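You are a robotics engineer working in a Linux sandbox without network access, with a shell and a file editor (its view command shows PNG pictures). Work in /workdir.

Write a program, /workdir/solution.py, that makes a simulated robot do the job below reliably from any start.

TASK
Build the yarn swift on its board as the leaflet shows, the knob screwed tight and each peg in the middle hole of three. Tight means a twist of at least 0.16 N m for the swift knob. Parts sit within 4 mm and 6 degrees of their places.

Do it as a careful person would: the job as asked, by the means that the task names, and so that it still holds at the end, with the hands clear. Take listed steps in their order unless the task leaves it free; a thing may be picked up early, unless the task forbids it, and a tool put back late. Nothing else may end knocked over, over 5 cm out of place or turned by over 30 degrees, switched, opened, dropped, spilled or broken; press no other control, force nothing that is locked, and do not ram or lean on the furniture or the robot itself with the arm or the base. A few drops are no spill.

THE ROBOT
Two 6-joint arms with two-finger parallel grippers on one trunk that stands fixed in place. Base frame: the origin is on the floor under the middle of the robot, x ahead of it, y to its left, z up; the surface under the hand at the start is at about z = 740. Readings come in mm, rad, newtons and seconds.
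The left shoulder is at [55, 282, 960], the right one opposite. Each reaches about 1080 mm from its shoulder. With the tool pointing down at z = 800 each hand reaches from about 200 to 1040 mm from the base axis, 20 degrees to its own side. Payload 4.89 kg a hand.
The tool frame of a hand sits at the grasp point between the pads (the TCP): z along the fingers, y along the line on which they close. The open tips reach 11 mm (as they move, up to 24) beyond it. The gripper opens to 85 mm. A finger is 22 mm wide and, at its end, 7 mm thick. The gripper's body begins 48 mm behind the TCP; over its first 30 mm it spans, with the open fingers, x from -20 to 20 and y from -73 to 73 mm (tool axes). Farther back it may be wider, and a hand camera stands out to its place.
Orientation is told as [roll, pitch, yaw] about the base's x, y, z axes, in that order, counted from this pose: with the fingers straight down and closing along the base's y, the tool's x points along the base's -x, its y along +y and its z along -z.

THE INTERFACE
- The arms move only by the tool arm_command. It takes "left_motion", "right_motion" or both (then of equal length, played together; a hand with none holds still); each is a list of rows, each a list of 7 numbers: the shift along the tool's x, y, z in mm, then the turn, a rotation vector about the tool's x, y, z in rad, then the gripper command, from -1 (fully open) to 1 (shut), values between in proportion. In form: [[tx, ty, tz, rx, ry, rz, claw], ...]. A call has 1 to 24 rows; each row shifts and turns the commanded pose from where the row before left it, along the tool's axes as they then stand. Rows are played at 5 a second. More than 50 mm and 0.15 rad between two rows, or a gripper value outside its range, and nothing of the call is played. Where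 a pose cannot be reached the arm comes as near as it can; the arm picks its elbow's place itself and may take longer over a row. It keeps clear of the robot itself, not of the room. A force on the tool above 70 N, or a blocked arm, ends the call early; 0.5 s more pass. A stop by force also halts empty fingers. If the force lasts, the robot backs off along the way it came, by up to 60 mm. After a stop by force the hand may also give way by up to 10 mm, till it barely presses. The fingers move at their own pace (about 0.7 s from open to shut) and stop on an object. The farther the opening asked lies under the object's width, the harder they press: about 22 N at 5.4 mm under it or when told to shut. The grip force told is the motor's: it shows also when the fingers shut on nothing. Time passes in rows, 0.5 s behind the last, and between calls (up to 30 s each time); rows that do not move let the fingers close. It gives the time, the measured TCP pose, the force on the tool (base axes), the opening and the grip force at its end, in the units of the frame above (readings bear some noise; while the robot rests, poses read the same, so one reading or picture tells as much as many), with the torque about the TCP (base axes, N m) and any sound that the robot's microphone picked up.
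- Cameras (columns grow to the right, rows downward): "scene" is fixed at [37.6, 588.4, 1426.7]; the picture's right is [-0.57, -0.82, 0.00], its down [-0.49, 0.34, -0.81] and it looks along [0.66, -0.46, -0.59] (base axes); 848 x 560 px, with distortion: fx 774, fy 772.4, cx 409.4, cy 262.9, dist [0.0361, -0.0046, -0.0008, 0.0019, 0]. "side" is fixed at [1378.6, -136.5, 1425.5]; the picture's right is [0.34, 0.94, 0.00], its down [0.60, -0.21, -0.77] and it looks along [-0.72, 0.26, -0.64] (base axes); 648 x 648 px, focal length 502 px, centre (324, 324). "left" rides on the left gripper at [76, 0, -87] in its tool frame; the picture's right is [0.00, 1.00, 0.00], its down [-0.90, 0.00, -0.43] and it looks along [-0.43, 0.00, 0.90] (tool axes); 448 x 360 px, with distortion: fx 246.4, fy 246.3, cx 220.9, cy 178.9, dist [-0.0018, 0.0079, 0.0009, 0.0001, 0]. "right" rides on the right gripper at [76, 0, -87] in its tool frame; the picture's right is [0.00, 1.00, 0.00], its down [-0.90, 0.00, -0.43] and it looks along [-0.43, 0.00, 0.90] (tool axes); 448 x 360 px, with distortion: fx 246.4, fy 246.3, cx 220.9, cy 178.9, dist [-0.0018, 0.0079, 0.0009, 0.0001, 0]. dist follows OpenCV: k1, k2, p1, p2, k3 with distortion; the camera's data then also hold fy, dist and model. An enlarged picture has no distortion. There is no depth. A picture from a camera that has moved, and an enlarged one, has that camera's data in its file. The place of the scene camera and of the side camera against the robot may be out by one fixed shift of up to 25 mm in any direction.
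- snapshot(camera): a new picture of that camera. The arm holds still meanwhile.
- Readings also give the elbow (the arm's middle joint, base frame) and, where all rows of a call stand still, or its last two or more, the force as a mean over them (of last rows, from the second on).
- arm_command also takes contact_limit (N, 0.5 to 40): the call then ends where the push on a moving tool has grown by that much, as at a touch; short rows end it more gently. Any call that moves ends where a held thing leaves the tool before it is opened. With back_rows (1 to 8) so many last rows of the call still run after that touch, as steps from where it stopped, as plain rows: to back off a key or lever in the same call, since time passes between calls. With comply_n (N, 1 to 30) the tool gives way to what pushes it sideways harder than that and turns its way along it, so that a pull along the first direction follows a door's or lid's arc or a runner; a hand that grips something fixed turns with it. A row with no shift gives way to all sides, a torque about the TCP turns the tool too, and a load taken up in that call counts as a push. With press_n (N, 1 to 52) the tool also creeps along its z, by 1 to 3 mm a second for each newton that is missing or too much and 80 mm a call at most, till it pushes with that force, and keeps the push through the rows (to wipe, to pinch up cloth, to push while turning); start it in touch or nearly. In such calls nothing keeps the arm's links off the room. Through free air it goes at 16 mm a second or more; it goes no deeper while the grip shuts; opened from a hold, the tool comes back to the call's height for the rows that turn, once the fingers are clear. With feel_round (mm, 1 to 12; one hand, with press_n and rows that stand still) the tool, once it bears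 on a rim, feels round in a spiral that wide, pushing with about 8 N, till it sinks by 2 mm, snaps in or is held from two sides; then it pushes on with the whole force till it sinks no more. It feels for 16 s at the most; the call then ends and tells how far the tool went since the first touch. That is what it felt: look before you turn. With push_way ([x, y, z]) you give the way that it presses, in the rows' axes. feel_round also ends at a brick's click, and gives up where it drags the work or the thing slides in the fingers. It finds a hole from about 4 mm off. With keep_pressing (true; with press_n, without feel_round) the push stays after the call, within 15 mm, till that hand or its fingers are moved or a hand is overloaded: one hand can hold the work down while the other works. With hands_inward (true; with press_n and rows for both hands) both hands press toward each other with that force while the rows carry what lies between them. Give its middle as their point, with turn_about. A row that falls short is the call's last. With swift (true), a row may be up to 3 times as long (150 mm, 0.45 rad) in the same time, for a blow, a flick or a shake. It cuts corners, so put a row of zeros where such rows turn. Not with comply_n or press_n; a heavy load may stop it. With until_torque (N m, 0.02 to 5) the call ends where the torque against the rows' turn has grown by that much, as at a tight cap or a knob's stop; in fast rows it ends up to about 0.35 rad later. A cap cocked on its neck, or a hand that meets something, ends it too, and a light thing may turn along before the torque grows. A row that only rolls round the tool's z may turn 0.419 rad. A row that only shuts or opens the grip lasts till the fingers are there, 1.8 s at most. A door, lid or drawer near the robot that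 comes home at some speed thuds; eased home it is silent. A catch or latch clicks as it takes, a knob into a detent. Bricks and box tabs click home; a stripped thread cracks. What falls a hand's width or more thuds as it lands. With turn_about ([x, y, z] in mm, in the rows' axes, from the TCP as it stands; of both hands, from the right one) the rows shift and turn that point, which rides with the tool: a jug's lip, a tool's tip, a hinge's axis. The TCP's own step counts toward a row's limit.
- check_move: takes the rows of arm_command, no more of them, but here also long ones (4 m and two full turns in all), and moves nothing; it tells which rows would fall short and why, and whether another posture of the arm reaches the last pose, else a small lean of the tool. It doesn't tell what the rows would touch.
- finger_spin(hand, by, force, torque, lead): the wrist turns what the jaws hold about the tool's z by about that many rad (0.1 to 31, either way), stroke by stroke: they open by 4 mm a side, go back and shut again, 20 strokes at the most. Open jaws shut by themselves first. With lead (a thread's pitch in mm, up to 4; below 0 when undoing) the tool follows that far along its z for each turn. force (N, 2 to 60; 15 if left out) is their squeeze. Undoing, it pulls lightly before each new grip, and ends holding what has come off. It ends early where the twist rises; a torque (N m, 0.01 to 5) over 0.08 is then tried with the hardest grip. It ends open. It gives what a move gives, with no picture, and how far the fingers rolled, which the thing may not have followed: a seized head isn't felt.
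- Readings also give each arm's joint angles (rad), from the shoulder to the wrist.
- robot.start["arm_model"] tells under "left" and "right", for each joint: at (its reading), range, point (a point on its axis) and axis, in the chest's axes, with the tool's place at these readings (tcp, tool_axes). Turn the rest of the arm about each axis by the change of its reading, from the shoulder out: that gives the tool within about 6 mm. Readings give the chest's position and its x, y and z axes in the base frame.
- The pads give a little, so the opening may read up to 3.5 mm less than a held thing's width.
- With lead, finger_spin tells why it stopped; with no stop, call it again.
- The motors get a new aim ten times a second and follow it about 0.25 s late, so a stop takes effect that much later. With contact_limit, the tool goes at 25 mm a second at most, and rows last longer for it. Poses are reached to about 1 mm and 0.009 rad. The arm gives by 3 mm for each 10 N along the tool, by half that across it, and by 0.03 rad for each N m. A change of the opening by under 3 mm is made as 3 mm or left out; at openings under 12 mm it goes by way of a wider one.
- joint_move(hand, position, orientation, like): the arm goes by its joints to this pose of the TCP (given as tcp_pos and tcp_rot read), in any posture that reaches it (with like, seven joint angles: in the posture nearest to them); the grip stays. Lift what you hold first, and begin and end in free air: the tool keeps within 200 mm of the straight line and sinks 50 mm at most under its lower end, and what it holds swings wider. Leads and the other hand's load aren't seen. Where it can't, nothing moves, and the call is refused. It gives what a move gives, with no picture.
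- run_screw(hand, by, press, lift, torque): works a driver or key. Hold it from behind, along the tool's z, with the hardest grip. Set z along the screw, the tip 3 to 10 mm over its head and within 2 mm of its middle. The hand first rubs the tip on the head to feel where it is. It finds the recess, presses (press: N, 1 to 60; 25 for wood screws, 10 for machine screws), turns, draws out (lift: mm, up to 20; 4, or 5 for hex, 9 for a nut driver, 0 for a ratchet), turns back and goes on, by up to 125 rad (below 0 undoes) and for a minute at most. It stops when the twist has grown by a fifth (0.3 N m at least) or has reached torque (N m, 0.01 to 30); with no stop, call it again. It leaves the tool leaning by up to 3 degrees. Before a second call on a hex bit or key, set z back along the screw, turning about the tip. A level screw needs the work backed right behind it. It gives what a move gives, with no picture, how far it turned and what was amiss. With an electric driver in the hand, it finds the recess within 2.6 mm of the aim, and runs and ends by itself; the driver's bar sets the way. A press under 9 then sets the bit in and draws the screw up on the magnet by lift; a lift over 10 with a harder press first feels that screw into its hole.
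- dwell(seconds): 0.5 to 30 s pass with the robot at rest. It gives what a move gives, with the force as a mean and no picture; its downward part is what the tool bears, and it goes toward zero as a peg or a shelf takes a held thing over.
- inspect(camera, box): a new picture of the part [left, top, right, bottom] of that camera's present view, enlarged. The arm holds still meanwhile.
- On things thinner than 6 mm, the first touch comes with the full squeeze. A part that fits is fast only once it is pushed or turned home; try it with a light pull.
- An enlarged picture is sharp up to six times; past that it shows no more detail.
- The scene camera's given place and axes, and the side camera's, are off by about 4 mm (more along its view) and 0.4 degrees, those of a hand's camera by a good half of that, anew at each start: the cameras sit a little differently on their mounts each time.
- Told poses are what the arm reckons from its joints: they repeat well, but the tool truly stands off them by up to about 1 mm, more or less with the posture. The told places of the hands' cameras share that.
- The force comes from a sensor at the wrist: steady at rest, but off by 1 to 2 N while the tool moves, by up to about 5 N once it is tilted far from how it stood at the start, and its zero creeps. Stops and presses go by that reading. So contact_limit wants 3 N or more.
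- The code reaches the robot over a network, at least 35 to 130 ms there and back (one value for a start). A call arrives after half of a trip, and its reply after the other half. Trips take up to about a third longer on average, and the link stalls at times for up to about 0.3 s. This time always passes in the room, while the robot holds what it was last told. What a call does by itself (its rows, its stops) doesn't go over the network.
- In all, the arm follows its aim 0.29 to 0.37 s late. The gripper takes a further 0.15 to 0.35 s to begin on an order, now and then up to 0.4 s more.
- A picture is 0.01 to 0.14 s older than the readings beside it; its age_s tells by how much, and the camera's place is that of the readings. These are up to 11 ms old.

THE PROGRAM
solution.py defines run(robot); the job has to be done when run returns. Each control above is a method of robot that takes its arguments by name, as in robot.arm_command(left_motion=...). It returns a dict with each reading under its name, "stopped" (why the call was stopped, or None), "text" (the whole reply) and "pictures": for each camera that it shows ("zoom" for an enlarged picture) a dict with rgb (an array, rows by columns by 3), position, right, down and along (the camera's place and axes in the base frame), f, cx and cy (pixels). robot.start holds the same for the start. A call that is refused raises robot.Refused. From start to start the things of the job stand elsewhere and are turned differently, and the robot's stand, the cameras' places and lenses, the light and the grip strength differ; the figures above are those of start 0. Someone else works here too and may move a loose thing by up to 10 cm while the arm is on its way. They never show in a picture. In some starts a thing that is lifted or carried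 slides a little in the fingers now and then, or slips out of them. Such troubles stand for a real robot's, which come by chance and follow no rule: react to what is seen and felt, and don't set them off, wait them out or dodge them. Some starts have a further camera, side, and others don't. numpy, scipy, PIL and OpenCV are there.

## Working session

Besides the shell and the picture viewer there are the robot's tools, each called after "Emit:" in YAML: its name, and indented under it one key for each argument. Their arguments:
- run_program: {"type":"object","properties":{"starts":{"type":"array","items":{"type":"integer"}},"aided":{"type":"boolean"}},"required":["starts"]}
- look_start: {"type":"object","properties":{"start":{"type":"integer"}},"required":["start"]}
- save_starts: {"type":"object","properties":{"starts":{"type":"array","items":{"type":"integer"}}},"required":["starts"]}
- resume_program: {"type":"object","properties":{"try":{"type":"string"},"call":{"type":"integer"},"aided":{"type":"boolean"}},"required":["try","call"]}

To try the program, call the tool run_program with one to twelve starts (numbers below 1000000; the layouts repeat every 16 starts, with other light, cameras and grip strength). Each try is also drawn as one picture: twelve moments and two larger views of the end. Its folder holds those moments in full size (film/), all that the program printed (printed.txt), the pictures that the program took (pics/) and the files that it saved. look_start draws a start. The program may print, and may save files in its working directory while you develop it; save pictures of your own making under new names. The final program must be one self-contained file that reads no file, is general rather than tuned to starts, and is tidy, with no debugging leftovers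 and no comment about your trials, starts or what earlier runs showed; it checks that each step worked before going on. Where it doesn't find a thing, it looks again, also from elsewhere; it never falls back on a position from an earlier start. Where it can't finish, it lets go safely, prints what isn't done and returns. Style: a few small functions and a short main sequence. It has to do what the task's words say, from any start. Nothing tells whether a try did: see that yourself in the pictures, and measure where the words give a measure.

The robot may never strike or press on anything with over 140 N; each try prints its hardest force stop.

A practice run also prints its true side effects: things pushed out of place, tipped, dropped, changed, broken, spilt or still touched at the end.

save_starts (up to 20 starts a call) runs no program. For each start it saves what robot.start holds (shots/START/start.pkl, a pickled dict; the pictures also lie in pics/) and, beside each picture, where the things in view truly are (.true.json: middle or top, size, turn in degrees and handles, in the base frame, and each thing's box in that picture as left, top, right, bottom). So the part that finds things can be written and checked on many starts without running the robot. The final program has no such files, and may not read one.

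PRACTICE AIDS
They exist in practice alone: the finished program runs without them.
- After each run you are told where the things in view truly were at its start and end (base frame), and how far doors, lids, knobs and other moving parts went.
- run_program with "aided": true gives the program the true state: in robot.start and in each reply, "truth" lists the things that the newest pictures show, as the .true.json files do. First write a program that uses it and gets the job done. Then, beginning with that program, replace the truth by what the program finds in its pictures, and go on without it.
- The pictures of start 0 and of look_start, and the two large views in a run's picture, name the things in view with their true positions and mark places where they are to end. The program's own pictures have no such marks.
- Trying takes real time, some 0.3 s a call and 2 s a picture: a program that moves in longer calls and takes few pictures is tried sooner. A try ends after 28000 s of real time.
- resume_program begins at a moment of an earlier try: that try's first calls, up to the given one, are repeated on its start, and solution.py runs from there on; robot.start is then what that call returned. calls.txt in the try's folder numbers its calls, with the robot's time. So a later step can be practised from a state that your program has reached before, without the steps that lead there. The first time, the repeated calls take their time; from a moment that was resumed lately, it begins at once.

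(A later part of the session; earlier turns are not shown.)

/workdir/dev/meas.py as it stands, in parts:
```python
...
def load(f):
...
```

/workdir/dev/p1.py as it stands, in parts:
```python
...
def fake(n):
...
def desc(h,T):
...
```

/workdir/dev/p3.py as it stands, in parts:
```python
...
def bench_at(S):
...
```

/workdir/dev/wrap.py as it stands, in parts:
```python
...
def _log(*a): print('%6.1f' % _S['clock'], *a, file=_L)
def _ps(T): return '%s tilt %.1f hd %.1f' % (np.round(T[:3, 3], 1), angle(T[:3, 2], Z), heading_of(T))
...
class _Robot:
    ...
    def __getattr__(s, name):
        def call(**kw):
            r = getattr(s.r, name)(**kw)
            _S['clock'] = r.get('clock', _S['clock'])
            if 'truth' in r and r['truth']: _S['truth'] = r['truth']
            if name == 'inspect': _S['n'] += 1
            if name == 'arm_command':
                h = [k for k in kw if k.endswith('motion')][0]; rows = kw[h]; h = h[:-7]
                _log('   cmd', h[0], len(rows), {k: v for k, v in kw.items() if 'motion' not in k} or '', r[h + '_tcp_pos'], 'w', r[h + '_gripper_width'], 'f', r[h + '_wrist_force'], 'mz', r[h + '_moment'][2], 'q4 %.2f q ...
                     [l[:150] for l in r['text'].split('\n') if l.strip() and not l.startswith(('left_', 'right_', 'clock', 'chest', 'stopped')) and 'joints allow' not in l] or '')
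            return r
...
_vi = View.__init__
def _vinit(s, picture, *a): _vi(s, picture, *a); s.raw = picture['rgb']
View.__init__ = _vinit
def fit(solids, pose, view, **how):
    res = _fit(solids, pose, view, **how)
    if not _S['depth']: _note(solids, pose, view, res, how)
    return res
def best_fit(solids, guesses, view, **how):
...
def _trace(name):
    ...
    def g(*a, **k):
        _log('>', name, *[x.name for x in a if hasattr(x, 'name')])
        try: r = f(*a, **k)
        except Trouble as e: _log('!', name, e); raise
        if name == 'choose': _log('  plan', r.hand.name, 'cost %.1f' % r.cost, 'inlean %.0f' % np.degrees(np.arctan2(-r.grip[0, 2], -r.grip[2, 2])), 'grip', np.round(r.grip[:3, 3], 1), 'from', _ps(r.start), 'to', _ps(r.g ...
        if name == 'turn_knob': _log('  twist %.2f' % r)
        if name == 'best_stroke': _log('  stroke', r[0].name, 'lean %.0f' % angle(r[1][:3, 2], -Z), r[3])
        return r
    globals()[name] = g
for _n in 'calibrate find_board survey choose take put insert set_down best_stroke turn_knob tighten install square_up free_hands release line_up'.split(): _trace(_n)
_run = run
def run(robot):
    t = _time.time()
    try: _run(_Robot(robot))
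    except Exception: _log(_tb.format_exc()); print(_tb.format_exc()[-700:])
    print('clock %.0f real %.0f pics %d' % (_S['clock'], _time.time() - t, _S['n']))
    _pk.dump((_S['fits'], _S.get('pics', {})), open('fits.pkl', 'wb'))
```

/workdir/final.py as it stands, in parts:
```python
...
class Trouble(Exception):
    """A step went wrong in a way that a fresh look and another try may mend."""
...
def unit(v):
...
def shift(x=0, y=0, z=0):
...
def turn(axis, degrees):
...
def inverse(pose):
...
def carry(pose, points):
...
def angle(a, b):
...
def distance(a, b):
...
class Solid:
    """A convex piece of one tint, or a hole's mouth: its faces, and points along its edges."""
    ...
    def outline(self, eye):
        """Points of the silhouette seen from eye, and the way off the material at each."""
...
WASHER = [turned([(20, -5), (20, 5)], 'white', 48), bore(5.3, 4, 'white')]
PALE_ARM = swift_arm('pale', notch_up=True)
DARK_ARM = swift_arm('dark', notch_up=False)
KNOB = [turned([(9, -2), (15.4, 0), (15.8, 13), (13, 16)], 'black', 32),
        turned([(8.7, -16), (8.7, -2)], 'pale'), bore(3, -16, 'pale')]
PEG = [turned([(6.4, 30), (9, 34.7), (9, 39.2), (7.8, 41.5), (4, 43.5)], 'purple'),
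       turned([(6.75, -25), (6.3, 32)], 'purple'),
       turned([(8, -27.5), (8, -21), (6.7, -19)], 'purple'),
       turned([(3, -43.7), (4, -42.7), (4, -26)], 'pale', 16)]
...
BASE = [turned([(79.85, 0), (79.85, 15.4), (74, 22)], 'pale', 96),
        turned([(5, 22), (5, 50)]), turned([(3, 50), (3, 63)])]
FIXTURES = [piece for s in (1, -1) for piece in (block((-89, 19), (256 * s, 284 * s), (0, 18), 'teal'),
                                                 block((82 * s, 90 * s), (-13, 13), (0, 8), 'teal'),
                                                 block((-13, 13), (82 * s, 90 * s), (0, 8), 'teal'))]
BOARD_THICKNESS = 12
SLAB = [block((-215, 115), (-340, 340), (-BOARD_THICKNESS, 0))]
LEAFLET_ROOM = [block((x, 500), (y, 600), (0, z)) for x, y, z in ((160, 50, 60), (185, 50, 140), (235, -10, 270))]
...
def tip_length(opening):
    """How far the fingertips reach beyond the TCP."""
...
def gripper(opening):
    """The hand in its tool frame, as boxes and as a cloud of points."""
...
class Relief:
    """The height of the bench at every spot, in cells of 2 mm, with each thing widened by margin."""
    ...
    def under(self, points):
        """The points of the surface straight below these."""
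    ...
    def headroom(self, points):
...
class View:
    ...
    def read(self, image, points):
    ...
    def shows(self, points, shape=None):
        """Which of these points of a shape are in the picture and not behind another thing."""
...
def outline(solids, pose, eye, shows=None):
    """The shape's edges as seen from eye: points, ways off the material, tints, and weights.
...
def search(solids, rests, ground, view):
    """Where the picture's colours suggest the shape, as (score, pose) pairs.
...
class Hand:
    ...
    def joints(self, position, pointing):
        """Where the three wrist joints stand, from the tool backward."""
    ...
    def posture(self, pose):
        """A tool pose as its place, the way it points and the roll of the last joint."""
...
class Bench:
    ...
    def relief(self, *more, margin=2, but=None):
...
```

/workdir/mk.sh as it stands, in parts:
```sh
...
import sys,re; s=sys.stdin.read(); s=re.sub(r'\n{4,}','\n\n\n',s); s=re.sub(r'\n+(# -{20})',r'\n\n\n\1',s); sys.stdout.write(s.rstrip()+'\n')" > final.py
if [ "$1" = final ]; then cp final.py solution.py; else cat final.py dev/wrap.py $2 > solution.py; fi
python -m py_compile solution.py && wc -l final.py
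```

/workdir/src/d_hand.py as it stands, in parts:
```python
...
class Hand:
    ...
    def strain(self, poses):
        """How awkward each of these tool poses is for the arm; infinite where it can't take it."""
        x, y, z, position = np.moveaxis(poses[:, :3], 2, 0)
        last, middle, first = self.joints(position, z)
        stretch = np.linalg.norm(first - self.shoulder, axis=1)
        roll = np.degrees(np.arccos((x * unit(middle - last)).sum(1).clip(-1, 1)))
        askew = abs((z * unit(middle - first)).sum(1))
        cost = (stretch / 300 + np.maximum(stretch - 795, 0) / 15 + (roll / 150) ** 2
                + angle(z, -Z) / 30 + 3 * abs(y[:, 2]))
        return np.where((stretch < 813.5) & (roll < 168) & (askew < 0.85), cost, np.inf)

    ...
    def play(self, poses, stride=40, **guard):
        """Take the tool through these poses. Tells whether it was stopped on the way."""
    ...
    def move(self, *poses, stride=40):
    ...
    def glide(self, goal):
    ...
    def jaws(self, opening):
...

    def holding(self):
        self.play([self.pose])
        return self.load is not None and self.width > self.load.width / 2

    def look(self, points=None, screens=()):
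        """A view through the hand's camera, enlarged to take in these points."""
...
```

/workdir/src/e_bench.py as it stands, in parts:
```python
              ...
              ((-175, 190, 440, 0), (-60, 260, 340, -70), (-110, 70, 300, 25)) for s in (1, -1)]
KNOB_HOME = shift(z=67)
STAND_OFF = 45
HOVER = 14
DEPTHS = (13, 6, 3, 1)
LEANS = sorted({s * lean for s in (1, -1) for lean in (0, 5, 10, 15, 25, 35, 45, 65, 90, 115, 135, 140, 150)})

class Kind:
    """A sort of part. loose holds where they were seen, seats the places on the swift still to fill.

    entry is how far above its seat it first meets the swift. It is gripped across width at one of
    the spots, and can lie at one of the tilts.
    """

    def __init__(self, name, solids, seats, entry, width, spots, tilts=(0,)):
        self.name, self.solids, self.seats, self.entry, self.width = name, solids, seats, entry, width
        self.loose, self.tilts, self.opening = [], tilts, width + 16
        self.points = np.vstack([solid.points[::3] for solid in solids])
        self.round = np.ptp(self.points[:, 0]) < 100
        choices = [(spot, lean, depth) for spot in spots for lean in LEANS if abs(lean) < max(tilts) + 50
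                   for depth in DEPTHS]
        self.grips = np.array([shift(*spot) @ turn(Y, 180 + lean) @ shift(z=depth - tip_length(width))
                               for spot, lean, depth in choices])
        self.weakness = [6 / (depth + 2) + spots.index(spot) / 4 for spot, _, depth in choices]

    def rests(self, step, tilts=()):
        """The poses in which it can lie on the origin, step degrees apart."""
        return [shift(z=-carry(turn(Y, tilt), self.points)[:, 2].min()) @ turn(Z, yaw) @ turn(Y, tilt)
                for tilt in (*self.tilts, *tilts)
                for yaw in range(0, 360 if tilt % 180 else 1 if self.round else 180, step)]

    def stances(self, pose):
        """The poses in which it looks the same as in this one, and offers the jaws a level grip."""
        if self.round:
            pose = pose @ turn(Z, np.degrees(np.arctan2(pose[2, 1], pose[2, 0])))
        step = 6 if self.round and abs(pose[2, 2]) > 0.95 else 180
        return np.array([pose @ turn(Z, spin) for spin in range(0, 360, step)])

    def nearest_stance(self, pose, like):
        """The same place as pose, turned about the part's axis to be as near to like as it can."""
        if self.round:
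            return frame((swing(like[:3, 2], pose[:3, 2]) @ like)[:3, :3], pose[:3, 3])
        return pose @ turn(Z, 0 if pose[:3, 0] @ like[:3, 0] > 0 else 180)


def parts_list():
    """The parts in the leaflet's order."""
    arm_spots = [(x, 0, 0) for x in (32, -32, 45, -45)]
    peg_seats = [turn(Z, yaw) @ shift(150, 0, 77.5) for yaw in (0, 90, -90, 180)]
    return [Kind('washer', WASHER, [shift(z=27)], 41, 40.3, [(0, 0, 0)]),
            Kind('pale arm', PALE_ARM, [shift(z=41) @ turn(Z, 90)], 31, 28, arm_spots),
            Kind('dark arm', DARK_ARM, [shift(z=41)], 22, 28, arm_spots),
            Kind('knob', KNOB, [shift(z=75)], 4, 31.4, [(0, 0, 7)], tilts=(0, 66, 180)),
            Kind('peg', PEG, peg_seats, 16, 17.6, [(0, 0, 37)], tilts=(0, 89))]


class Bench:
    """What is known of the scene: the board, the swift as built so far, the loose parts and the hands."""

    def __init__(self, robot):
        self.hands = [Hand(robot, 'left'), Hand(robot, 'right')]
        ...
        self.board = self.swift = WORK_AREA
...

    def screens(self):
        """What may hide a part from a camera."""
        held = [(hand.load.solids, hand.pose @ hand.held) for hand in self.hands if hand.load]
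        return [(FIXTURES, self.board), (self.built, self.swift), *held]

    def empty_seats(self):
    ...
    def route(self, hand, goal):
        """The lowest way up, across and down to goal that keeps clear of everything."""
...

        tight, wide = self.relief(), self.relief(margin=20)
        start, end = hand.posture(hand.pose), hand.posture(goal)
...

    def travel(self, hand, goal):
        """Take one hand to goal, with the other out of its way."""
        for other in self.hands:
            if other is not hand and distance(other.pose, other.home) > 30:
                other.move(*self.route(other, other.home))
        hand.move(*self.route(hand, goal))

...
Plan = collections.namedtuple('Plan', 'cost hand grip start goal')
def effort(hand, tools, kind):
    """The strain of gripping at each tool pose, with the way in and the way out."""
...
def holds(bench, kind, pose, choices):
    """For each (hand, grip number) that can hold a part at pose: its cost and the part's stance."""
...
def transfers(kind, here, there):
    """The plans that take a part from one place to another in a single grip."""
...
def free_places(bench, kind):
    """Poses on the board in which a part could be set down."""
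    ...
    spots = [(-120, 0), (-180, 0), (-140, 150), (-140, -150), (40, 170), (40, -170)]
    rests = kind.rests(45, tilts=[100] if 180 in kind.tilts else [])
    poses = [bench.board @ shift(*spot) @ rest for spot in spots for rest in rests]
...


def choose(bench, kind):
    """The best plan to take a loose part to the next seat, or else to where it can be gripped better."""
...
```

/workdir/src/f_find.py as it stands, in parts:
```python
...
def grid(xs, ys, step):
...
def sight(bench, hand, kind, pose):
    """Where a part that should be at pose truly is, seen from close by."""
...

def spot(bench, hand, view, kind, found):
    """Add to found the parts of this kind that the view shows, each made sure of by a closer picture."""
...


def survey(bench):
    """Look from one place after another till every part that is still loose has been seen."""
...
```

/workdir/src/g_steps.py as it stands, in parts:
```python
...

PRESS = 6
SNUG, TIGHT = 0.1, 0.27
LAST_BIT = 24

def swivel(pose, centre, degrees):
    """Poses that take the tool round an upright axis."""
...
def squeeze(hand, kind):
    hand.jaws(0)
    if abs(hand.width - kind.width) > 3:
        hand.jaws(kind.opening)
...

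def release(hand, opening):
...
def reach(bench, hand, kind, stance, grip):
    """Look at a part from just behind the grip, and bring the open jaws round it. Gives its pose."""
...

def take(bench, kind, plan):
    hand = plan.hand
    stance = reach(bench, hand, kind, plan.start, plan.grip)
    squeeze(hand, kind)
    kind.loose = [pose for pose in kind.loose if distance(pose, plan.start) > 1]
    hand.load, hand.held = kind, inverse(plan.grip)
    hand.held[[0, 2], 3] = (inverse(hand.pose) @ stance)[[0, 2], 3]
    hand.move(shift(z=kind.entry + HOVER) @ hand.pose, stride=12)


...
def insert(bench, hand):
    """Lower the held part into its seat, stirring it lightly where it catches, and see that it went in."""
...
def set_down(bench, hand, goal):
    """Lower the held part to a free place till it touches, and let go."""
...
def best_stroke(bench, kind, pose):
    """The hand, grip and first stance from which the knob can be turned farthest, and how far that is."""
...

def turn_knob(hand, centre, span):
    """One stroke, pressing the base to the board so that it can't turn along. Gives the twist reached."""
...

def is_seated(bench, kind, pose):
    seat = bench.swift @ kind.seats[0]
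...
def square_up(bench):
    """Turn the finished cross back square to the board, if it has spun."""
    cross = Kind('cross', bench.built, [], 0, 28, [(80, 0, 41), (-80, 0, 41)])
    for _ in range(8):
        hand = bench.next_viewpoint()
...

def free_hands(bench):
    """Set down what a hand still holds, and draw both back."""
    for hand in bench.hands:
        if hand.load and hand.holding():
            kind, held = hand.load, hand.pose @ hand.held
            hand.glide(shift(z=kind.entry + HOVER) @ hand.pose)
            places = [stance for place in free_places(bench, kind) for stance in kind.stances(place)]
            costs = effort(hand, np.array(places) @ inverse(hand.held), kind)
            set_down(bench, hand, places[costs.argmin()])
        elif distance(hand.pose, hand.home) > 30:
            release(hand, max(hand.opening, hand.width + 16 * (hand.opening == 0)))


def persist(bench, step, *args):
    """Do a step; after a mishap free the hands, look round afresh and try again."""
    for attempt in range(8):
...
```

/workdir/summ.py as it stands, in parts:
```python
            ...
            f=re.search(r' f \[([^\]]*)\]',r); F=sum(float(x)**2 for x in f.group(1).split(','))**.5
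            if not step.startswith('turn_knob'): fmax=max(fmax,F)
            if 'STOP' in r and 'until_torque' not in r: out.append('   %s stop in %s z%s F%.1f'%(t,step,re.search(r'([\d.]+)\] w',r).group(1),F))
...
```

```bash
cd /workdir && export OMP_NUM_THREADS=1 OPENBLAS_NUM_THREADS=1 && cat > dev/p4.py <<'E'
from p3 import *
b=bench_at((905,60)); K=b.kinds[3]; h=b.hands[1]
for pos in [(1086,-133),(1110,-75)]:
  pose=shift(*pos,756)@turn(Y,180); K.loose=[pose]
  tight=b.relief((K.solids,pose)); closing=shift(z=tip_length(K.width)-tip_length(K.opening))
  for spot,depth in ((7,1),(7,3),(-9,6)):
    print(pos,'spot',spot,'depth',depth)
    for lean in (25,35,40,45,50,55,65,75,85):
        g=shift(z=spot)@turn(Y,180+180-lean)@shift(z=depth-tip_length(K.width)); best=[]
        for sgn in (1,-1):
          g=shift(z=spot)@turn(Y,180+sgn*(180-lean))@shift(z=depth-tip_length(K.width))
          for spin in range(0,360,3):
            T=pose@turn(Z,spin)@g; j=h.joints(T[:3,3],T[:3,2]); st=np.linalg.norm(j[2]-h.shoulder)
            if st>819 or abs(np.degrees(h.posture(T)[6]))>168 or abs(T[:3,2]@unit(j[1]-j[2]))>.85: continue
            body=np.vstack([h.body(T@o,K.opening) for o in (closing,shift(z=-45))])
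            gr=tight.headroom(carry(T@closing,gripper(round(K.opening))[1]))
            best.append((round(min(tight.headroom(body),30),1),round(gr,1),round(st),round(np.degrees(np.arctan2(T[1,2],T[0,2]))),sgn))
        ok=[x for x in best if x[0]>1.5]
        print('   lean',lean,'n ok',len(ok),'min stretch',min([x[2] for x in ok],default=None),'headings',sorted({x[3] for x in ok})[::max(len(ok)-1,1)],'best',[float(v) for v in max(best)] if best else None)
E
cd dev && python p4.py
```

```text
(1086, -133) spot 7 depth 1
   lean 25 n ok 0 min stretch None headings [] best None
   lean 35 n ok 0 min stretch None headings [] best None
   lean 40 n ok 4 min stretch 812 headings [24, 33] best [2.6, 2.6, 817.0, 33.0, -1.0]
   lean 45 n ok 3 min stretch 810 headings [36, 42] best [1.9, 1.9, 817.0, 42.0, -1.0]
   lean 50 n ok 0 min stretch None headings [] best [1.2, 1.2, 815.0, 45.0, -1.0]
   lean 55 n ok 0 min stretch None headings [] best [0.5, 0.5, 817.0, 48.0, -1.0]
   lean 65 n ok 0 min stretch None headings [] best [-54.4, -53.1, 810.0, 39.0, -1.0]
   lean 75 n ok 0 min stretch None headings [] best [-145.4, -85.4, 816.0, 30.0, 1.0]
   lean 85 n ok 0 min stretch None headings [] best None
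(1086, -133) spot 7 depth 3
   lean 25 n ok 0 min stretch None headings [] best None
   lean 35 n ok 0 min stretch None headings [] best None
   lean 40 n ok 0 min stretch None headings [] best [1.1, 1.1, 818.0, 33.0, -1.0]
   lean 45 n ok 0 min stretch None headings [] best [0.5, 0.5, 818.0, 42.0, -1.0]
   lean 50 n ok 0 min stretch None headings [] best [-0.1, -0.1, 817.0, 45.0, -1.0]
   lean 55 n ok 0 min stretch None headings [] best [-0.6, -0.6, 819.0, 48.0, -1.0]
   lean 65 n ok 0 min stretch None headings [] best [-53.9, -53.9, 808.0, 36.0, -1.0]
   lean 75 n ok 0 min stretch None headings [] best [-145.9, -86.0, 818.0, 30.0, 1.0]
   lean 85 n ok 0 min stretch None headings [] best None
(1086, -133) spot -9 depth 6
   lean 25 n ok 0 min stretch None headings [] best None
   lean 35 n ok 0 min stretch None headings [] best None
   lean 40 n ok 5 min stretch 815 headings [3, 33] best [14.8, 14.8, 819.0, 33.0, -1.0]
   lean 45 n ok 7 min stretch 810 headings [33] best [14.3, 14.3, 819.0, 42.0, -1.0]
   lean 50 n ok 3 min stretch 810 headings [39, 45] best [14.0, 14.0, 817.0, 45.0, -1.0]
   lean 55 n ok 1 min stretch 819 headings [48] best [13.7, 13.7, 819.0, 48.0, -1.0]
   lean 65 n ok 0 min stretch None headings [] best [-37.0, -35.7, 807.0, 36.0, -1.0]
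   lean 75 n ok 0 min stretch None headings [] best [-128.5, -68.6, 816.0, 30.0, 1.0]
   lean 85 n ok 0 min stretch None headings [] best None
(1110, -75) spot 7 depth 1
   lean 25 n ok 0 min stretch None headings [] best None
   lean 35 n ok 0 min stretch None headings [] best None
   lean 40 n ok 0 min stretch None headings [] best None
   lean 45 n ok 0 min stretch None headings [] best None
   lean 50 n ok 0 min stretch None headings [] best None
   lean 55 n ok 0 min stretch None headings [] best None
   lean 65 n ok 0 min stretch None headings [] best None
   lean 75 n ok 0 min stretch None headings [] best None
   lean 85 n ok 0 min stretch None headings [] best None
(1110, -75) spot 7 depth 3
   lean 25 n ok 0 min stretch None headings [] best None
   lean 35 n ok 0 min stretch None headings [] best None
   lean 40 n ok 0 min stretch None headings [] best None
   lean 45 n ok 0 min stretch None headings [] best None
   lean 50 n ok 0 min stretch None headings [] best None
   lean 55 n ok 0 min stretch None headings [] best None
   lean 65 n ok 0 min stretch None headings [] best None
   lean 75 n ok 0 min stretch None headings [] best None
   lean 85 n ok 0 min stretch None headings [] best None
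(1110, -75) spot -9 depth 6
   lean 25 n ok 0 min stretch None headings [] best None
   lean 35 n ok 0 min stretch None headings [] best None
   lean 40 n ok 0 min stretch None headings [] best None
   lean 45 n ok 0 min stretch None headings [] best None
   lean 50 n ok 0 min stretch None headings [] best None
   lean 55 n ok 0 min stretch None headings [] best None
   lean 65 n ok 0 min stretch None headings [] best None
   lean 75 n ok 0 min stretch None headings [] best None
   lean 85 n ok 0 min stretch None headings [] best None
```

```bash
cd /workdir && python - <<'E'
def sub(p,*pairs):
    s=open(p).read()
    for a,b in pairs:
        assert s.count(a)==1,(p,a,s.count(a))
        s=s.replace(a,b)
    open(p,'w').write(s)
def between(p,a,b,new):
    s=open(p).read(); i=s.index(a); j=s.index(b,i) if b else len(s)
    open(p,'w').write(s[:i]+new+s[j:])
open('dev/ed.py','w').write('''def sub(p,*pairs):
    p='/workdir/'+p; s=open(p).read()
    for a,b in pairs:
        assert s.count(a)==1,(p,a,s.count(a))
        s=s.replace(a,b)
    open(p,'w').write(s)
def between(p,a,b,new):
    p='/workdir/'+p; s=open(p).read(); i=s.index(a); j=s.index(b,i) if b else len(s)
    open(p,'w').write(s[:i]+new+s[j:])
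''')
sub('src/d_hand.py',('stretch < 813.5','stretch < 814.5'),('self.load.width / 2','self.load.width / 3'))
between('src/e_bench.py','class Kind:','    def nearest_stance','''class Kind:
    """A sort of part. loose holds where they were seen, seats the places on the swift still to fill.

    entry is how far above its seat it first meets the swift. It is gripped across one of the widths
    at one of the spots, and can lie tipped over by one of the tilts.
    """

    def __init__(self, name, solids, seats, entry, widths, spots, tilts=(0,)):
        self.name, self.solids, self.seats, self.entry, self.loose = name, solids, seats, entry, []
        self.widths, self.width, self.opening, self.tilts = widths, widths[0], widths[0] + 16, tilts
        self.points = np.vstack([solid.points[::3] for solid in solids])
        self.round = np.ptp(self.points[:, 0]) < 100
        rolls = [0] if self.round else sorted({s * tilt % 360 for tilt in tilts for s in (1, -1)})
        leans = [lean for lean in LEANS if abs(lean) < 50 + self.round * max(tilts)]
        choices = list(itertools.product(spots, rolls, leans, DEPTHS))
        self.grips = np.array([shift(*spot) @ turn(X, roll) @ turn(Y, 180 + lean)
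                               @ shift(z=depth - tip_length(self.width)) for spot, roll, lean, depth in choices])
        self.weakness = [6 / (depth + 2) + spots.index(spot) / 4 for spot, _, _, depth in choices]

    def rests(self, step, tilts=()):
        """The poses in which it can lie on the origin, step degrees apart."""
        return [shift(z=-carry(turn(X, tilt), self.points)[:, 2].min()) @ turn(Z, yaw) @ turn(X, tilt)
                for tilt in (*self.tilts, *tilts)
                for yaw in range(0, 360 if tilt % 180 else 1 if self.round else 180, step)]

    def stances(self, pose):
        """The poses in which it looks the same as in this one, and offers the jaws a level grip."""
        if self.round:
            pose = pose @ turn(Z, np.degrees(np.arctan2(pose[2, 1], pose[2, 0])))
        step = 4 if self.round and abs(pose[2, 2]) > 0.95 else 180
        return np.array([pose @ turn(Z, spin) for spin in range(0, 360, step)])

''')
between('src/e_bench.py',"    return [Kind('washer'",'class Bench','''    return [Kind('washer', WASHER, [shift(z=27)], 41, [40.3], [(0, 0, 0)]),
            Kind('pale arm', PALE_ARM, [shift(z=41) @ turn(Z, 90)], 31, [28, 18], arm_spots, (0, 90, 180)),
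            Kind('dark arm', DARK_ARM, [shift(z=41)], 22, [28, 18], arm_spots, (0, 90, 180)),
            Kind('knob', KNOB, [shift(z=75)], 4, [31.4], [(0, 0, 5)], (0, 66, 180)),
            Kind('peg', PEG, peg_seats, 16, [17.6], [(0, 0, 37)], (0, 89))]


''')
sub('src/e_bench.py',
('''    def screens(self):
        """What may hide a part from a camera."""
        held = [(hand.load.solids, hand.pose @ hand.held) for hand in self.hands if hand.load]
        return [(FIXTURES, self.board), (self.built, self.swift), *held]
''','''    def other(self, hand):
        return self.hands[hand is self.hands[0]]

    def screens(self):
        """What may hide a part from a camera."""
        return [(FIXTURES, self.board), (self.built, self.swift), *self.hands[0].burden(), *self.hands[1].burden()]
'''),
('tight, wide = self.relief(), self.relief(margin=20)','tight, wide = (self.relief(*self.other(hand).burden(), margin=margin) for margin in (2, 20))'),
('''        for other in self.hands:
            if other is not hand and distance(other.pose, other.home) > 30:
                other.move(*self.route(other, other.home))
''','''        other = self.other(hand)
        if not other.load and distance(other.pose, other.home) > 30:
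            other.move(*self.route(other, other.home))
'''),
('"""Take one hand to goal, with the other out of its way."""','"""Take one hand to goal, with the other out of its way unless it holds something."""'),
("KNOB_HOME = shift(z=67)","MEETING_PLACE = shift(520, 0, 950)\nKNOB_HOME = shift(z=67)"),
('''    rests = kind.rests(45, tilts=[100] if 180 in kind.tilts else [])''','''    rests = kind.rests(45, tilts=[100] if kind.solids is KNOB else [])'''))
between('src/e_bench.py','def choose(',None,'''def roll_of(grip):
    """How far round an arm a grip comes from: 0 from its top, 180 from its underside."""
    return abs(np.degrees(np.arctan2(grip[1, 2], -grip[2, 2])))


def choose(bench, kind):
    """The best plan to take a loose part to the next seat, or else to where it can be gripped better.

    The plan for an arm that has rolled over has no goal: it has to change hands first.
    """
    every = list(itertools.product(bench.hands, range(len(kind.grips))))
    sighted = [(hand, n) for hand, n in every
               if angle(kind.grips[n, :3, 2], -Z) < 50 and np.hypot(*(kind.grips[n] @ hand.mount)[:2, 3]) > 40]
    seat = holds(bench, kind, bench.swift @ kind.seats[0], sighted)
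    plans = [plan for pose in kind.loose for plan in transfers(kind, holds(bench, kind, pose, seat), seat)]
    here = {} if plans else holds(bench, kind, kind.loose[0], every)
    if here and not kind.round and kind.loose[0][2, 2] < 0.7:
        plans = [plan._replace(goal=None) for plan in transfers(kind, here, here)]
    elif here:
        for place in free_places(bench, kind):
            there = transfers(kind, here, holds(bench, kind, place, here))
            onward = there and transfers(kind, holds(bench, kind, place, seat), seat)
            rest = min((plan.cost for plan in onward), default=30 + angle(place[:3, 2], Z))
            plans += [plan._replace(cost=plan.cost + rest) for plan in there]
    if not plans:
        raise Trouble(f'the {kind.name} lies where no hand can grip it')
    return min(plans, key=lambda plan: plan.cost)


def choose_meeting(bench, giver):
    """The plan for the other hand to grip the held arm in mid-air, a quarter turn nearer to its top."""
    kind, taker, given = giver.load, bench.other(giver), inverse(giver.held)
    across = MEETING_PLACE @ turn(Z, 90 * giver.side * np.sign(given[0, 3]))
    grips = [grip for grip in kind.grips[1::len(DEPTHS)] if 70 < roll_of(given) - roll_of(grip) < 110]
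    options = []
    for pose, grip in itertools.product([across @ turn(X, roll) for roll in (45, 135, 225, 315)], grips):
        seats = kind.stances(bench.swift @ kind.seats[0])
        goal = seats[effort(taker, seats @ grip, kind).argmin()] if roll_of(grip) < 45 else None
        for stance in kind.stances(pose):
            if (stance @ grip)[1, 3] * taker.side > 40:
                cost = effort(giver, pose @ given[None], kind) + effort(taker, stance @ grip[None], kind)
                options.append((Plan(cost[0], taker, grip, stance, goal), pose @ given))
    return min(options, key=lambda option: option[0].cost)
''')
sub('src/d_hand.py',('''    def holding(self):''','''    def burden(self):
        """The shape and pose of what the hand holds, as a list of one or none."""
        return [(self.load.solids, self.pose @ self.held)] if self.load else []

    def holding(self):'''))
sub('src/g_steps.py',
('if abs(hand.width - kind.width) > 3:','if all(abs(hand.width - width) > 3 for width in kind.widths):'),
('''def take(bench, kind, plan):
    hand = plan.hand
''','''def take(bench, kind, plan):
    """Grip a part, and lift it unless it comes from the other hand."""
    hand, giver = plan.hand, bench.other(plan.hand)
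'''),
('''    hand.move(shift(z=kind.entry + HOVER) @ hand.pose, stride=12)
''','''    if giver.load:
        release(giver, kind.opening)
    else:
        hand.move(shift(z=kind.entry + HOVER) @ hand.pose, stride=12)
'''),
('''        take(bench, kind, plan)
        if is_seated''','''        take(bench, kind, plan)
        while plan.goal is None:
            plan, offer = choose_meeting(bench, plan.hand)
            bench.travel(bench.other(plan.hand), offer)
            take(bench, kind, plan)
        if is_seated'''),
("Kind('cross', bench.built, [], 0, 28, [","Kind('cross', bench.built, [], 0, [28], ["),
('PRESS = 6\nSNUG, TIGHT = 0.1, 0.27\nLAST_BIT = 24','PRESS = 8\nSNUG, TIGHT = 0.1, 0.22\nLAST_BIT = 32'))
between('src/g_steps.py','def turn_knob(','def is_seated','''def wind(hand, centre, span):
    """Turn the gripped knob by span at most: briskly while it runs free, then bit by bit. Tells if it is tight."""
    slack = hand.twist
    hand.move(*swivel(hand.pose, centre, -4))
    if hand.twist - slack < SNUG:
        if hand.play(swivel(hand.pose, centre, LAST_BIT - span), until_torque=SNUG):
            hand.move(shift(z=-PRESS) @ hand.pose, stride=3)
        elif hand.twist - slack < SNUG:
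            return False
    for _ in range(4, LAST_BIT, 4):
        before = hand.twist
        hand.move(*swivel(hand.pose, centre, -4))
        if min(before, hand.twist) - slack > TIGHT:
            return True
    return False


def tighten(bench, kind):
    """Screw the knob down till it is tight, pressing the base to the board so that it can't turn along."""
    hand, grip, stance, span = best_stroke(bench, kind, bench.swift @ KNOB_HOME)
    rise = kind.loose[0][2, 3] - stance[2, 3]
    knob = reach(bench, hand, kind, shift(z=rise) @ stance, shift(z=-rise) @ grip)
    start = hand.pose
    for _ in range(3600 // (span - LAST_BIT)):
        squeeze(hand, kind)
        hand.move(shift(z=-PRESS) @ hand.pose, stride=3)
        tight = wind(hand, knob[:3, 3], span)
        hand.move(shift(z=PRESS - 1) @ hand.pose, stride=3)
        if tight:
            release(hand, kind.opening)
            return sight(bench, hand, kind, bench.swift @ KNOB_HOME)
        hand.jaws(kind.opening)
        hand.glide(start)
    raise Trouble('the knob does not get tight')


''')
between('src/g_steps.py','def free_hands(','def persist','''def free_hands(bench):
    """Draw empty hands back, and set down what a hand still holds."""
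    for hand in bench.hands:
        if not hand.holding() and distance(hand.pose, hand.home) > 30:
            release(hand, max(hand.opening, hand.width + 16 * (hand.opening == 0)))
    for hand in bench.hands:
        if hand.load:
            kind = hand.load
            hand.glide(shift(z=kind.entry + HOVER) @ hand.pose)
            places = [stance for place in free_places(bench, kind) for stance in kind.stances(place)]
            costs = effort(hand, np.array(places) @ inverse(hand.held), kind)
            set_down(bench, hand, places[costs.argmin()])


''')
between('src/f_find.py','def spot(','def survey','''def examine(bench, hand, kind, guesses):
    """A part's pose from an enlarged picture, if it is near one of the guesses; it may lie on something else."""
    view = hand.look(np.vstack([carry(pose, kind.points) for pose in guesses]), bench.screens())
    pose, score = best_fit(kind.solids, guesses, view, enough=0.97, reach=7, slack=(8, 8, 1, 5, 5, 5))
    if score < 0.95:
        free, better = best_fit(kind.solids, [pose, *guesses], view, enough=0.95, reach=10,
                                slack=(8, 8, 25, 15, 15, 15), axes=view.camera[:3, :3])
        if better > score + 0.05:
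            pose, score = free, better
    seen, whole = (len(outline(kind.solids, pose, view.eye, shows)[0]) for shows in (view.shows, None))
    return pose if score > 0.7 and seen > whole / 2 else None


def spot(bench, hand, view, kind, found):
    """Add to found the parts of this kind that the view shows."""
    relief = Relief([(SLAB + BASE[:1] + LEAFLET_ROOM[1:], bench.board)], bench.board[2, 3] - BOARD_THICKNESS, 0)
    ground = relief.under(carry(bench.board, grid((-300, 340), (-500, 500), 3)))
    results = search(kind.solids, kind.rests(24 if kind.round else 3), ground[ground[:, 2] < bench.board[2, 3] + 50], view)
    hints = [pose for score, pose in sorted(results, key=lambda result: -result[0]) if score > 0.15]
    if kind is bench.empty_seats()[0]:
        hints.insert(0, bench.swift @ kind.seats[0])
    tried = list(found)
    for hint in hints:
        if len(found) == len(kind.seats) or len(tried) > len(found) + 3:
            break
        if all(distance(hint, pose) > 2 * kind.width for pose in tried):
            tried.append(hint)
            pose = examine(bench, hand, kind, [pose for pose in hints if distance(hint, pose) < 2 * kind.width][:18])
            if pose is not None and all(distance(pose, other) > 12 for other in found):
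                found.append(pose)


''')
sub('dev/wrap.py',("best_stroke turn_knob tighten","best_stroke wind choose_meeting tighten"),
("if name == 'turn_knob': _log('  twist %.2f' % r)","if name == 'wind': _log('  twist %.2f' % a[0].twist)"),
("'to', _ps(r.goal))","'to', _ps(r.goal) if r.goal is not None else None)"),
("            if name == 'inspect': _S['n'] += 1","            if name == 'inspect': _S['n'] += 1; _S.setdefault('truths', {})[_S['n']] = _S['truth']"),
("def _vinit(s, picture, *a): _vi(s, picture, *a); s.raw = picture['rgb']","""def _vinit(s, picture, *a):
    _vi(s, picture, *a); s.raw = picture['rgb']
    if _sys._getframe(2).f_code.co_name == 'survey':
        b = _sys._getframe(2).f_locals['bench']
        _S.setdefault('surveys', []).append(dict(n=_S['n'], clock=_S['clock'], rgb=s.raw, f=s.focal, c=s.centre, camera=s.camera, board=b.board, swift=b.swift, left=len(b.empty_seats()), truth=_S['truth'], grip=s.screens[0][1], width=_sys._getframe(2).f_locals['hand'].width))"""),
("    _pk.dump((_S['fits'], _S.get('pics', {})), open('fits.pkl', 'wb'))","    _pk.dump((_S['fits'], _S.get('pics', {})), open('fits.pkl', 'wb')); _pk.dump(_S.get('surveys'), open('surveys.pkl', 'wb'))"))
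sub('summ.py',("step.startswith('turn_knob')","step.startswith(('wind','best_stroke'))"))
E
cat > dev/chaos.py <<'E'

# ======== forced drops, for practising recovery ========
_CH = dict(rng=None, count=collections.Counter())
_DROPS = DROPS
_put = put
def put(bench, hand, goal):
    kind = hand.load
    if _CH['rng'] is None: _CH['rng'] = np.random.default_rng(int(abs(hand.robot.start['left_tcp_pos'][0]) * 10 + hand.lens['rgb'].sum()) % 100003)
    rng = _CH['rng']; key = kind.name, len(kind.seats)
    if _CH['count'][key] < _DROPS.get(kind.name, 0):
        _CH['count'][key] += 1
        poses = bench.route(hand, shift(z=kind.entry + HOVER) @ goal @ inverse(hand.held))
        far = np.cumsum([0] + [distance(a, b) for a, b in itertools.pairwise(poses)])
        k = int(np.searchsorted(far, rng.uniform(0, 1) * far[-1]))
        if k: hand.move(*poses[:k])
        _log('! DROP', kind.name, 'at', np.round((hand.pose @ hand.held)[:3, 3] - bench.board[:3, 3]))
        hand.opening = kind.opening; hand.play(poses[k:k + 3]); hand.jaws(0)
        raise Trouble('drop')
    return _put(bench, hand, goal)
import builtins as _bi
def print(*a, **k):
    if 'file' in k or not str(a[0]).startswith('Mishap'): _bi.print(*a, **k)
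E
cat > chaos.sh <<'E'
#!/bin/bash
cd /workdir; sed "s/= DROPS/= $1/" dev/chaos.py > /tmp/chaos.py; ./mk.sh x /tmp/chaos.py
E
chmod +x chaos.sh; sed -i 's/for _ in range(8):/for _ in range(8):/' src/g_steps.py; ./chaos.sh "{'washer':1,'pale arm':2,'dark arm':2,'knob':1,'peg':1}"; cd dev; export OMP_NUM_THREADS=1 OPENBLAS_NUM_THREADS=1; python p1.py 2 | cut -c1-170; cat > p5.py <<'E'
from p1 import *
b=fake(0); k=b.kinds[0]; k.loose=[]; s=k.seats.pop(0); b.built+=[Solid(carry(s,o.corners),o.tint,o.hollow) for o in k.solids]
P=b.kinds[1]
for roll,z in ((90,766),(-90,766),(180,761)):
    P.loose=[shift(630,11,z)@turn(Z,90)@turn(X,roll)]; t=time.time(); p=choose(b,P); h=p.hand
    print(roll,h.name,'%.1f'%p.cost,p.grip[:3,3],desc(h,p.start@p.grip),'%.1fs'%(time.time()-t))
    while p.goal is None:
        h.load,h.held=P,inverse(p.grip); t=time.time()
        p,offer=choose_meeting(b,h); print('   offer',offer[:3,3],offer[:3,2],desc(h,offer),'| taker',(p.start@p.grip)[:3,3],(p.start@p.grip)[:3,2],desc(p.hand,p.start@p.grip),'%.1fs'%(time.time()-t)); h.load=None; h=p.hand
    print('   goal',desc(h,p.goal@p.grip))
E
python p5.py
```

```text
1110 final.py
L 2 [905.  60. 752.]
  washer   l cost   7.6 inlean   -5 depth  1 x  -2 | lean  5 roll    3 str 754 | lean  5 roll    5 str 789 | 21 10 top 869 0.7s 
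  pale arm l cost   7.6 inlean  -10 depth  6 x -35 | lean 10 roll   78 str 669 | lean 10 roll   80 str 786 | 16 9 top 859 1.0s 
  dark arm l cost   6.5 inlean   -0 depth  6 x -45 | lean  0 roll   75 str 626 | lean  0 roll  -15 str 773 | 10 18 top 871 0.9s 
  knob     r cost  20.7 inlean -135 depth  3 x -14 | lean 45 roll  155 str 812 | lean 35 roll  -85 str 617 | 37 42 top 879 1.6s VIA [-140.   -150.     17.67] tilt 100
  knob     r cost   7.6 inlean  -45 depth 13 x  -7 | lean 21 roll  -67 str 716 | lean 45 roll   -6 str 711 | 13 19 top 873 0.3s 
  peg      l cost   8.0 inlean  -45 depth 13 x  -8 | lean 45 roll   10 str 514 | lean 45 roll    6 str 798 | 16 16 top 908 0.2s 
  peg      l cost   5.6 inlean   -0 depth 13 x  -0 | lean  0 roll   -1 str 750 | lean  0 roll    1 str 777 | 16 9 top 912 0.4s 
  peg      r cost   5.7 inlean   -5 depth 13 x  -1 | lean  5 roll   -2 str 680 | lean  5 roll   -5 str 790 | 14 9 top 912 0.5s 
  peg      r cost   5.5 inlean   -0 depth 13 x  -0 | lean  0 roll    1 str 771 | lean  0 roll    2 str 751 | 8 14 top 912 0.4s 
90 left 5.4 [ 32.   -17.74   0.  ] lean  0 roll   63 str 612 3.6s
   offer [532.54  32.   962.54] [-0.71  0.   -0.71] lean 45 roll -105 str 709 | taker [507.65 -48.08 962.35] [ 0.7   0.17 -0.7 ] lean 46 roll  -68 str 354 0.3s
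   goal lean 10 roll  -74 str 667
-90 left 5.4 [32.   17.74 -0.  ] lean  0 roll   63 str 612 3.7s
   offer [507.46  32.   962.54] [ 0.71 -0.   -0.71] lean 45 roll -119 str 395 | taker [532.11 -49.59 962.11] [-0.68  0.26 -0.68] lean 47 roll  -78 str 662 0.2s
   goal lean 15 roll  -75 str 657
180 left 5.7 [-45.    -0.   -17.74] lean  0 roll   69 str 566 2.9s
   offer [507.46  45.   962.54] [ 0.71  0.   -0.71] lean 45 roll   62 str 384 | taker [532.11 -49.59 962.11] [-0.68  0.26 -0.68] lean 47 roll  -78 str 662 0.2s
   offer [507.89 -49.59 962.11] [ 0.68  0.26 -0.68] lean 47 roll  -70 str 341 | taker [532.11  49.59 962.11] [-0.68 -0.26 -0.68] lean 47 roll   78 str 662 0.2s
   goal lean 15 roll   77 str 649
```

```bash
cd /workdir/dev && export OMP_NUM_THREADS=1 OPENBLAS_NUM_THREADS=1 && python - <<'E'
from ed import *
sub('src/e_bench.py',("grips = [grip for grip in kind.grips[1::len(DEPTHS)] if 70 < roll_of(given) - roll_of(grip) < 110]",
"grips = [grip for grip in kind.grips[1::len(DEPTHS)]\n             if abs(grip[0, 2]) < 0.01 and 70 < roll_of(given) - roll_of(grip) < 110]"),("shift(520, 0, 950)","shift(590, 0, 930)"))
E
python p5.py | cut -c1-170; cd ..; ./chaos.sh "{'washer':1,'pale arm':2,'dark arm':2,'knob':1,'peg':1}"
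```

```text
90 left 5.4 [ 32.   -17.74   0.  ] lean  0 roll   63 str 612 3.1s
   offer [602.54  32.   942.54] [-0.71  0.   -0.71] lean 45 roll -104 str 762 | taker [577.46 -45.   942.54] [ 0.71 -0.   -0.71] lean 45 roll  -66 str 426 0.0s
   goal lean  0 roll  -71 str 689
-90 left 5.4 [32.   17.74 -0.  ] lean  0 roll   63 str 612 3.5s
   offer [577.46  32.   942.54] [ 0.71 -0.   -0.71] lean 45 roll -115 str 435 | taker [602.54 -45.   942.54] [-0.71  0.   -0.71] lean 45 roll  -77 str 756 0.0s
   goal lean  0 roll  -71 str 689
180 left 5.7 [-45.    -0.   -17.74] lean  0 roll   69 str 566 2.4s
   offer [577.46  45.   942.54] [ 0.71  0.   -0.71] lean 45 roll   66 str 426 | taker [602.54 -45.   942.54] [-0.71 -0.   -0.71] lean 45 roll  -77 str 756 0.0s
   offer [577.46 -45.   942.54] [ 0.71 -0.   -0.71] lean 45 roll  -66 str 426 | taker [602.54  45.   942.54] [-0.71  0.   -0.71] lean 45 roll   77 str 756 0.0s
   goal lean  0 roll   72 str 680
1111 final.py
```

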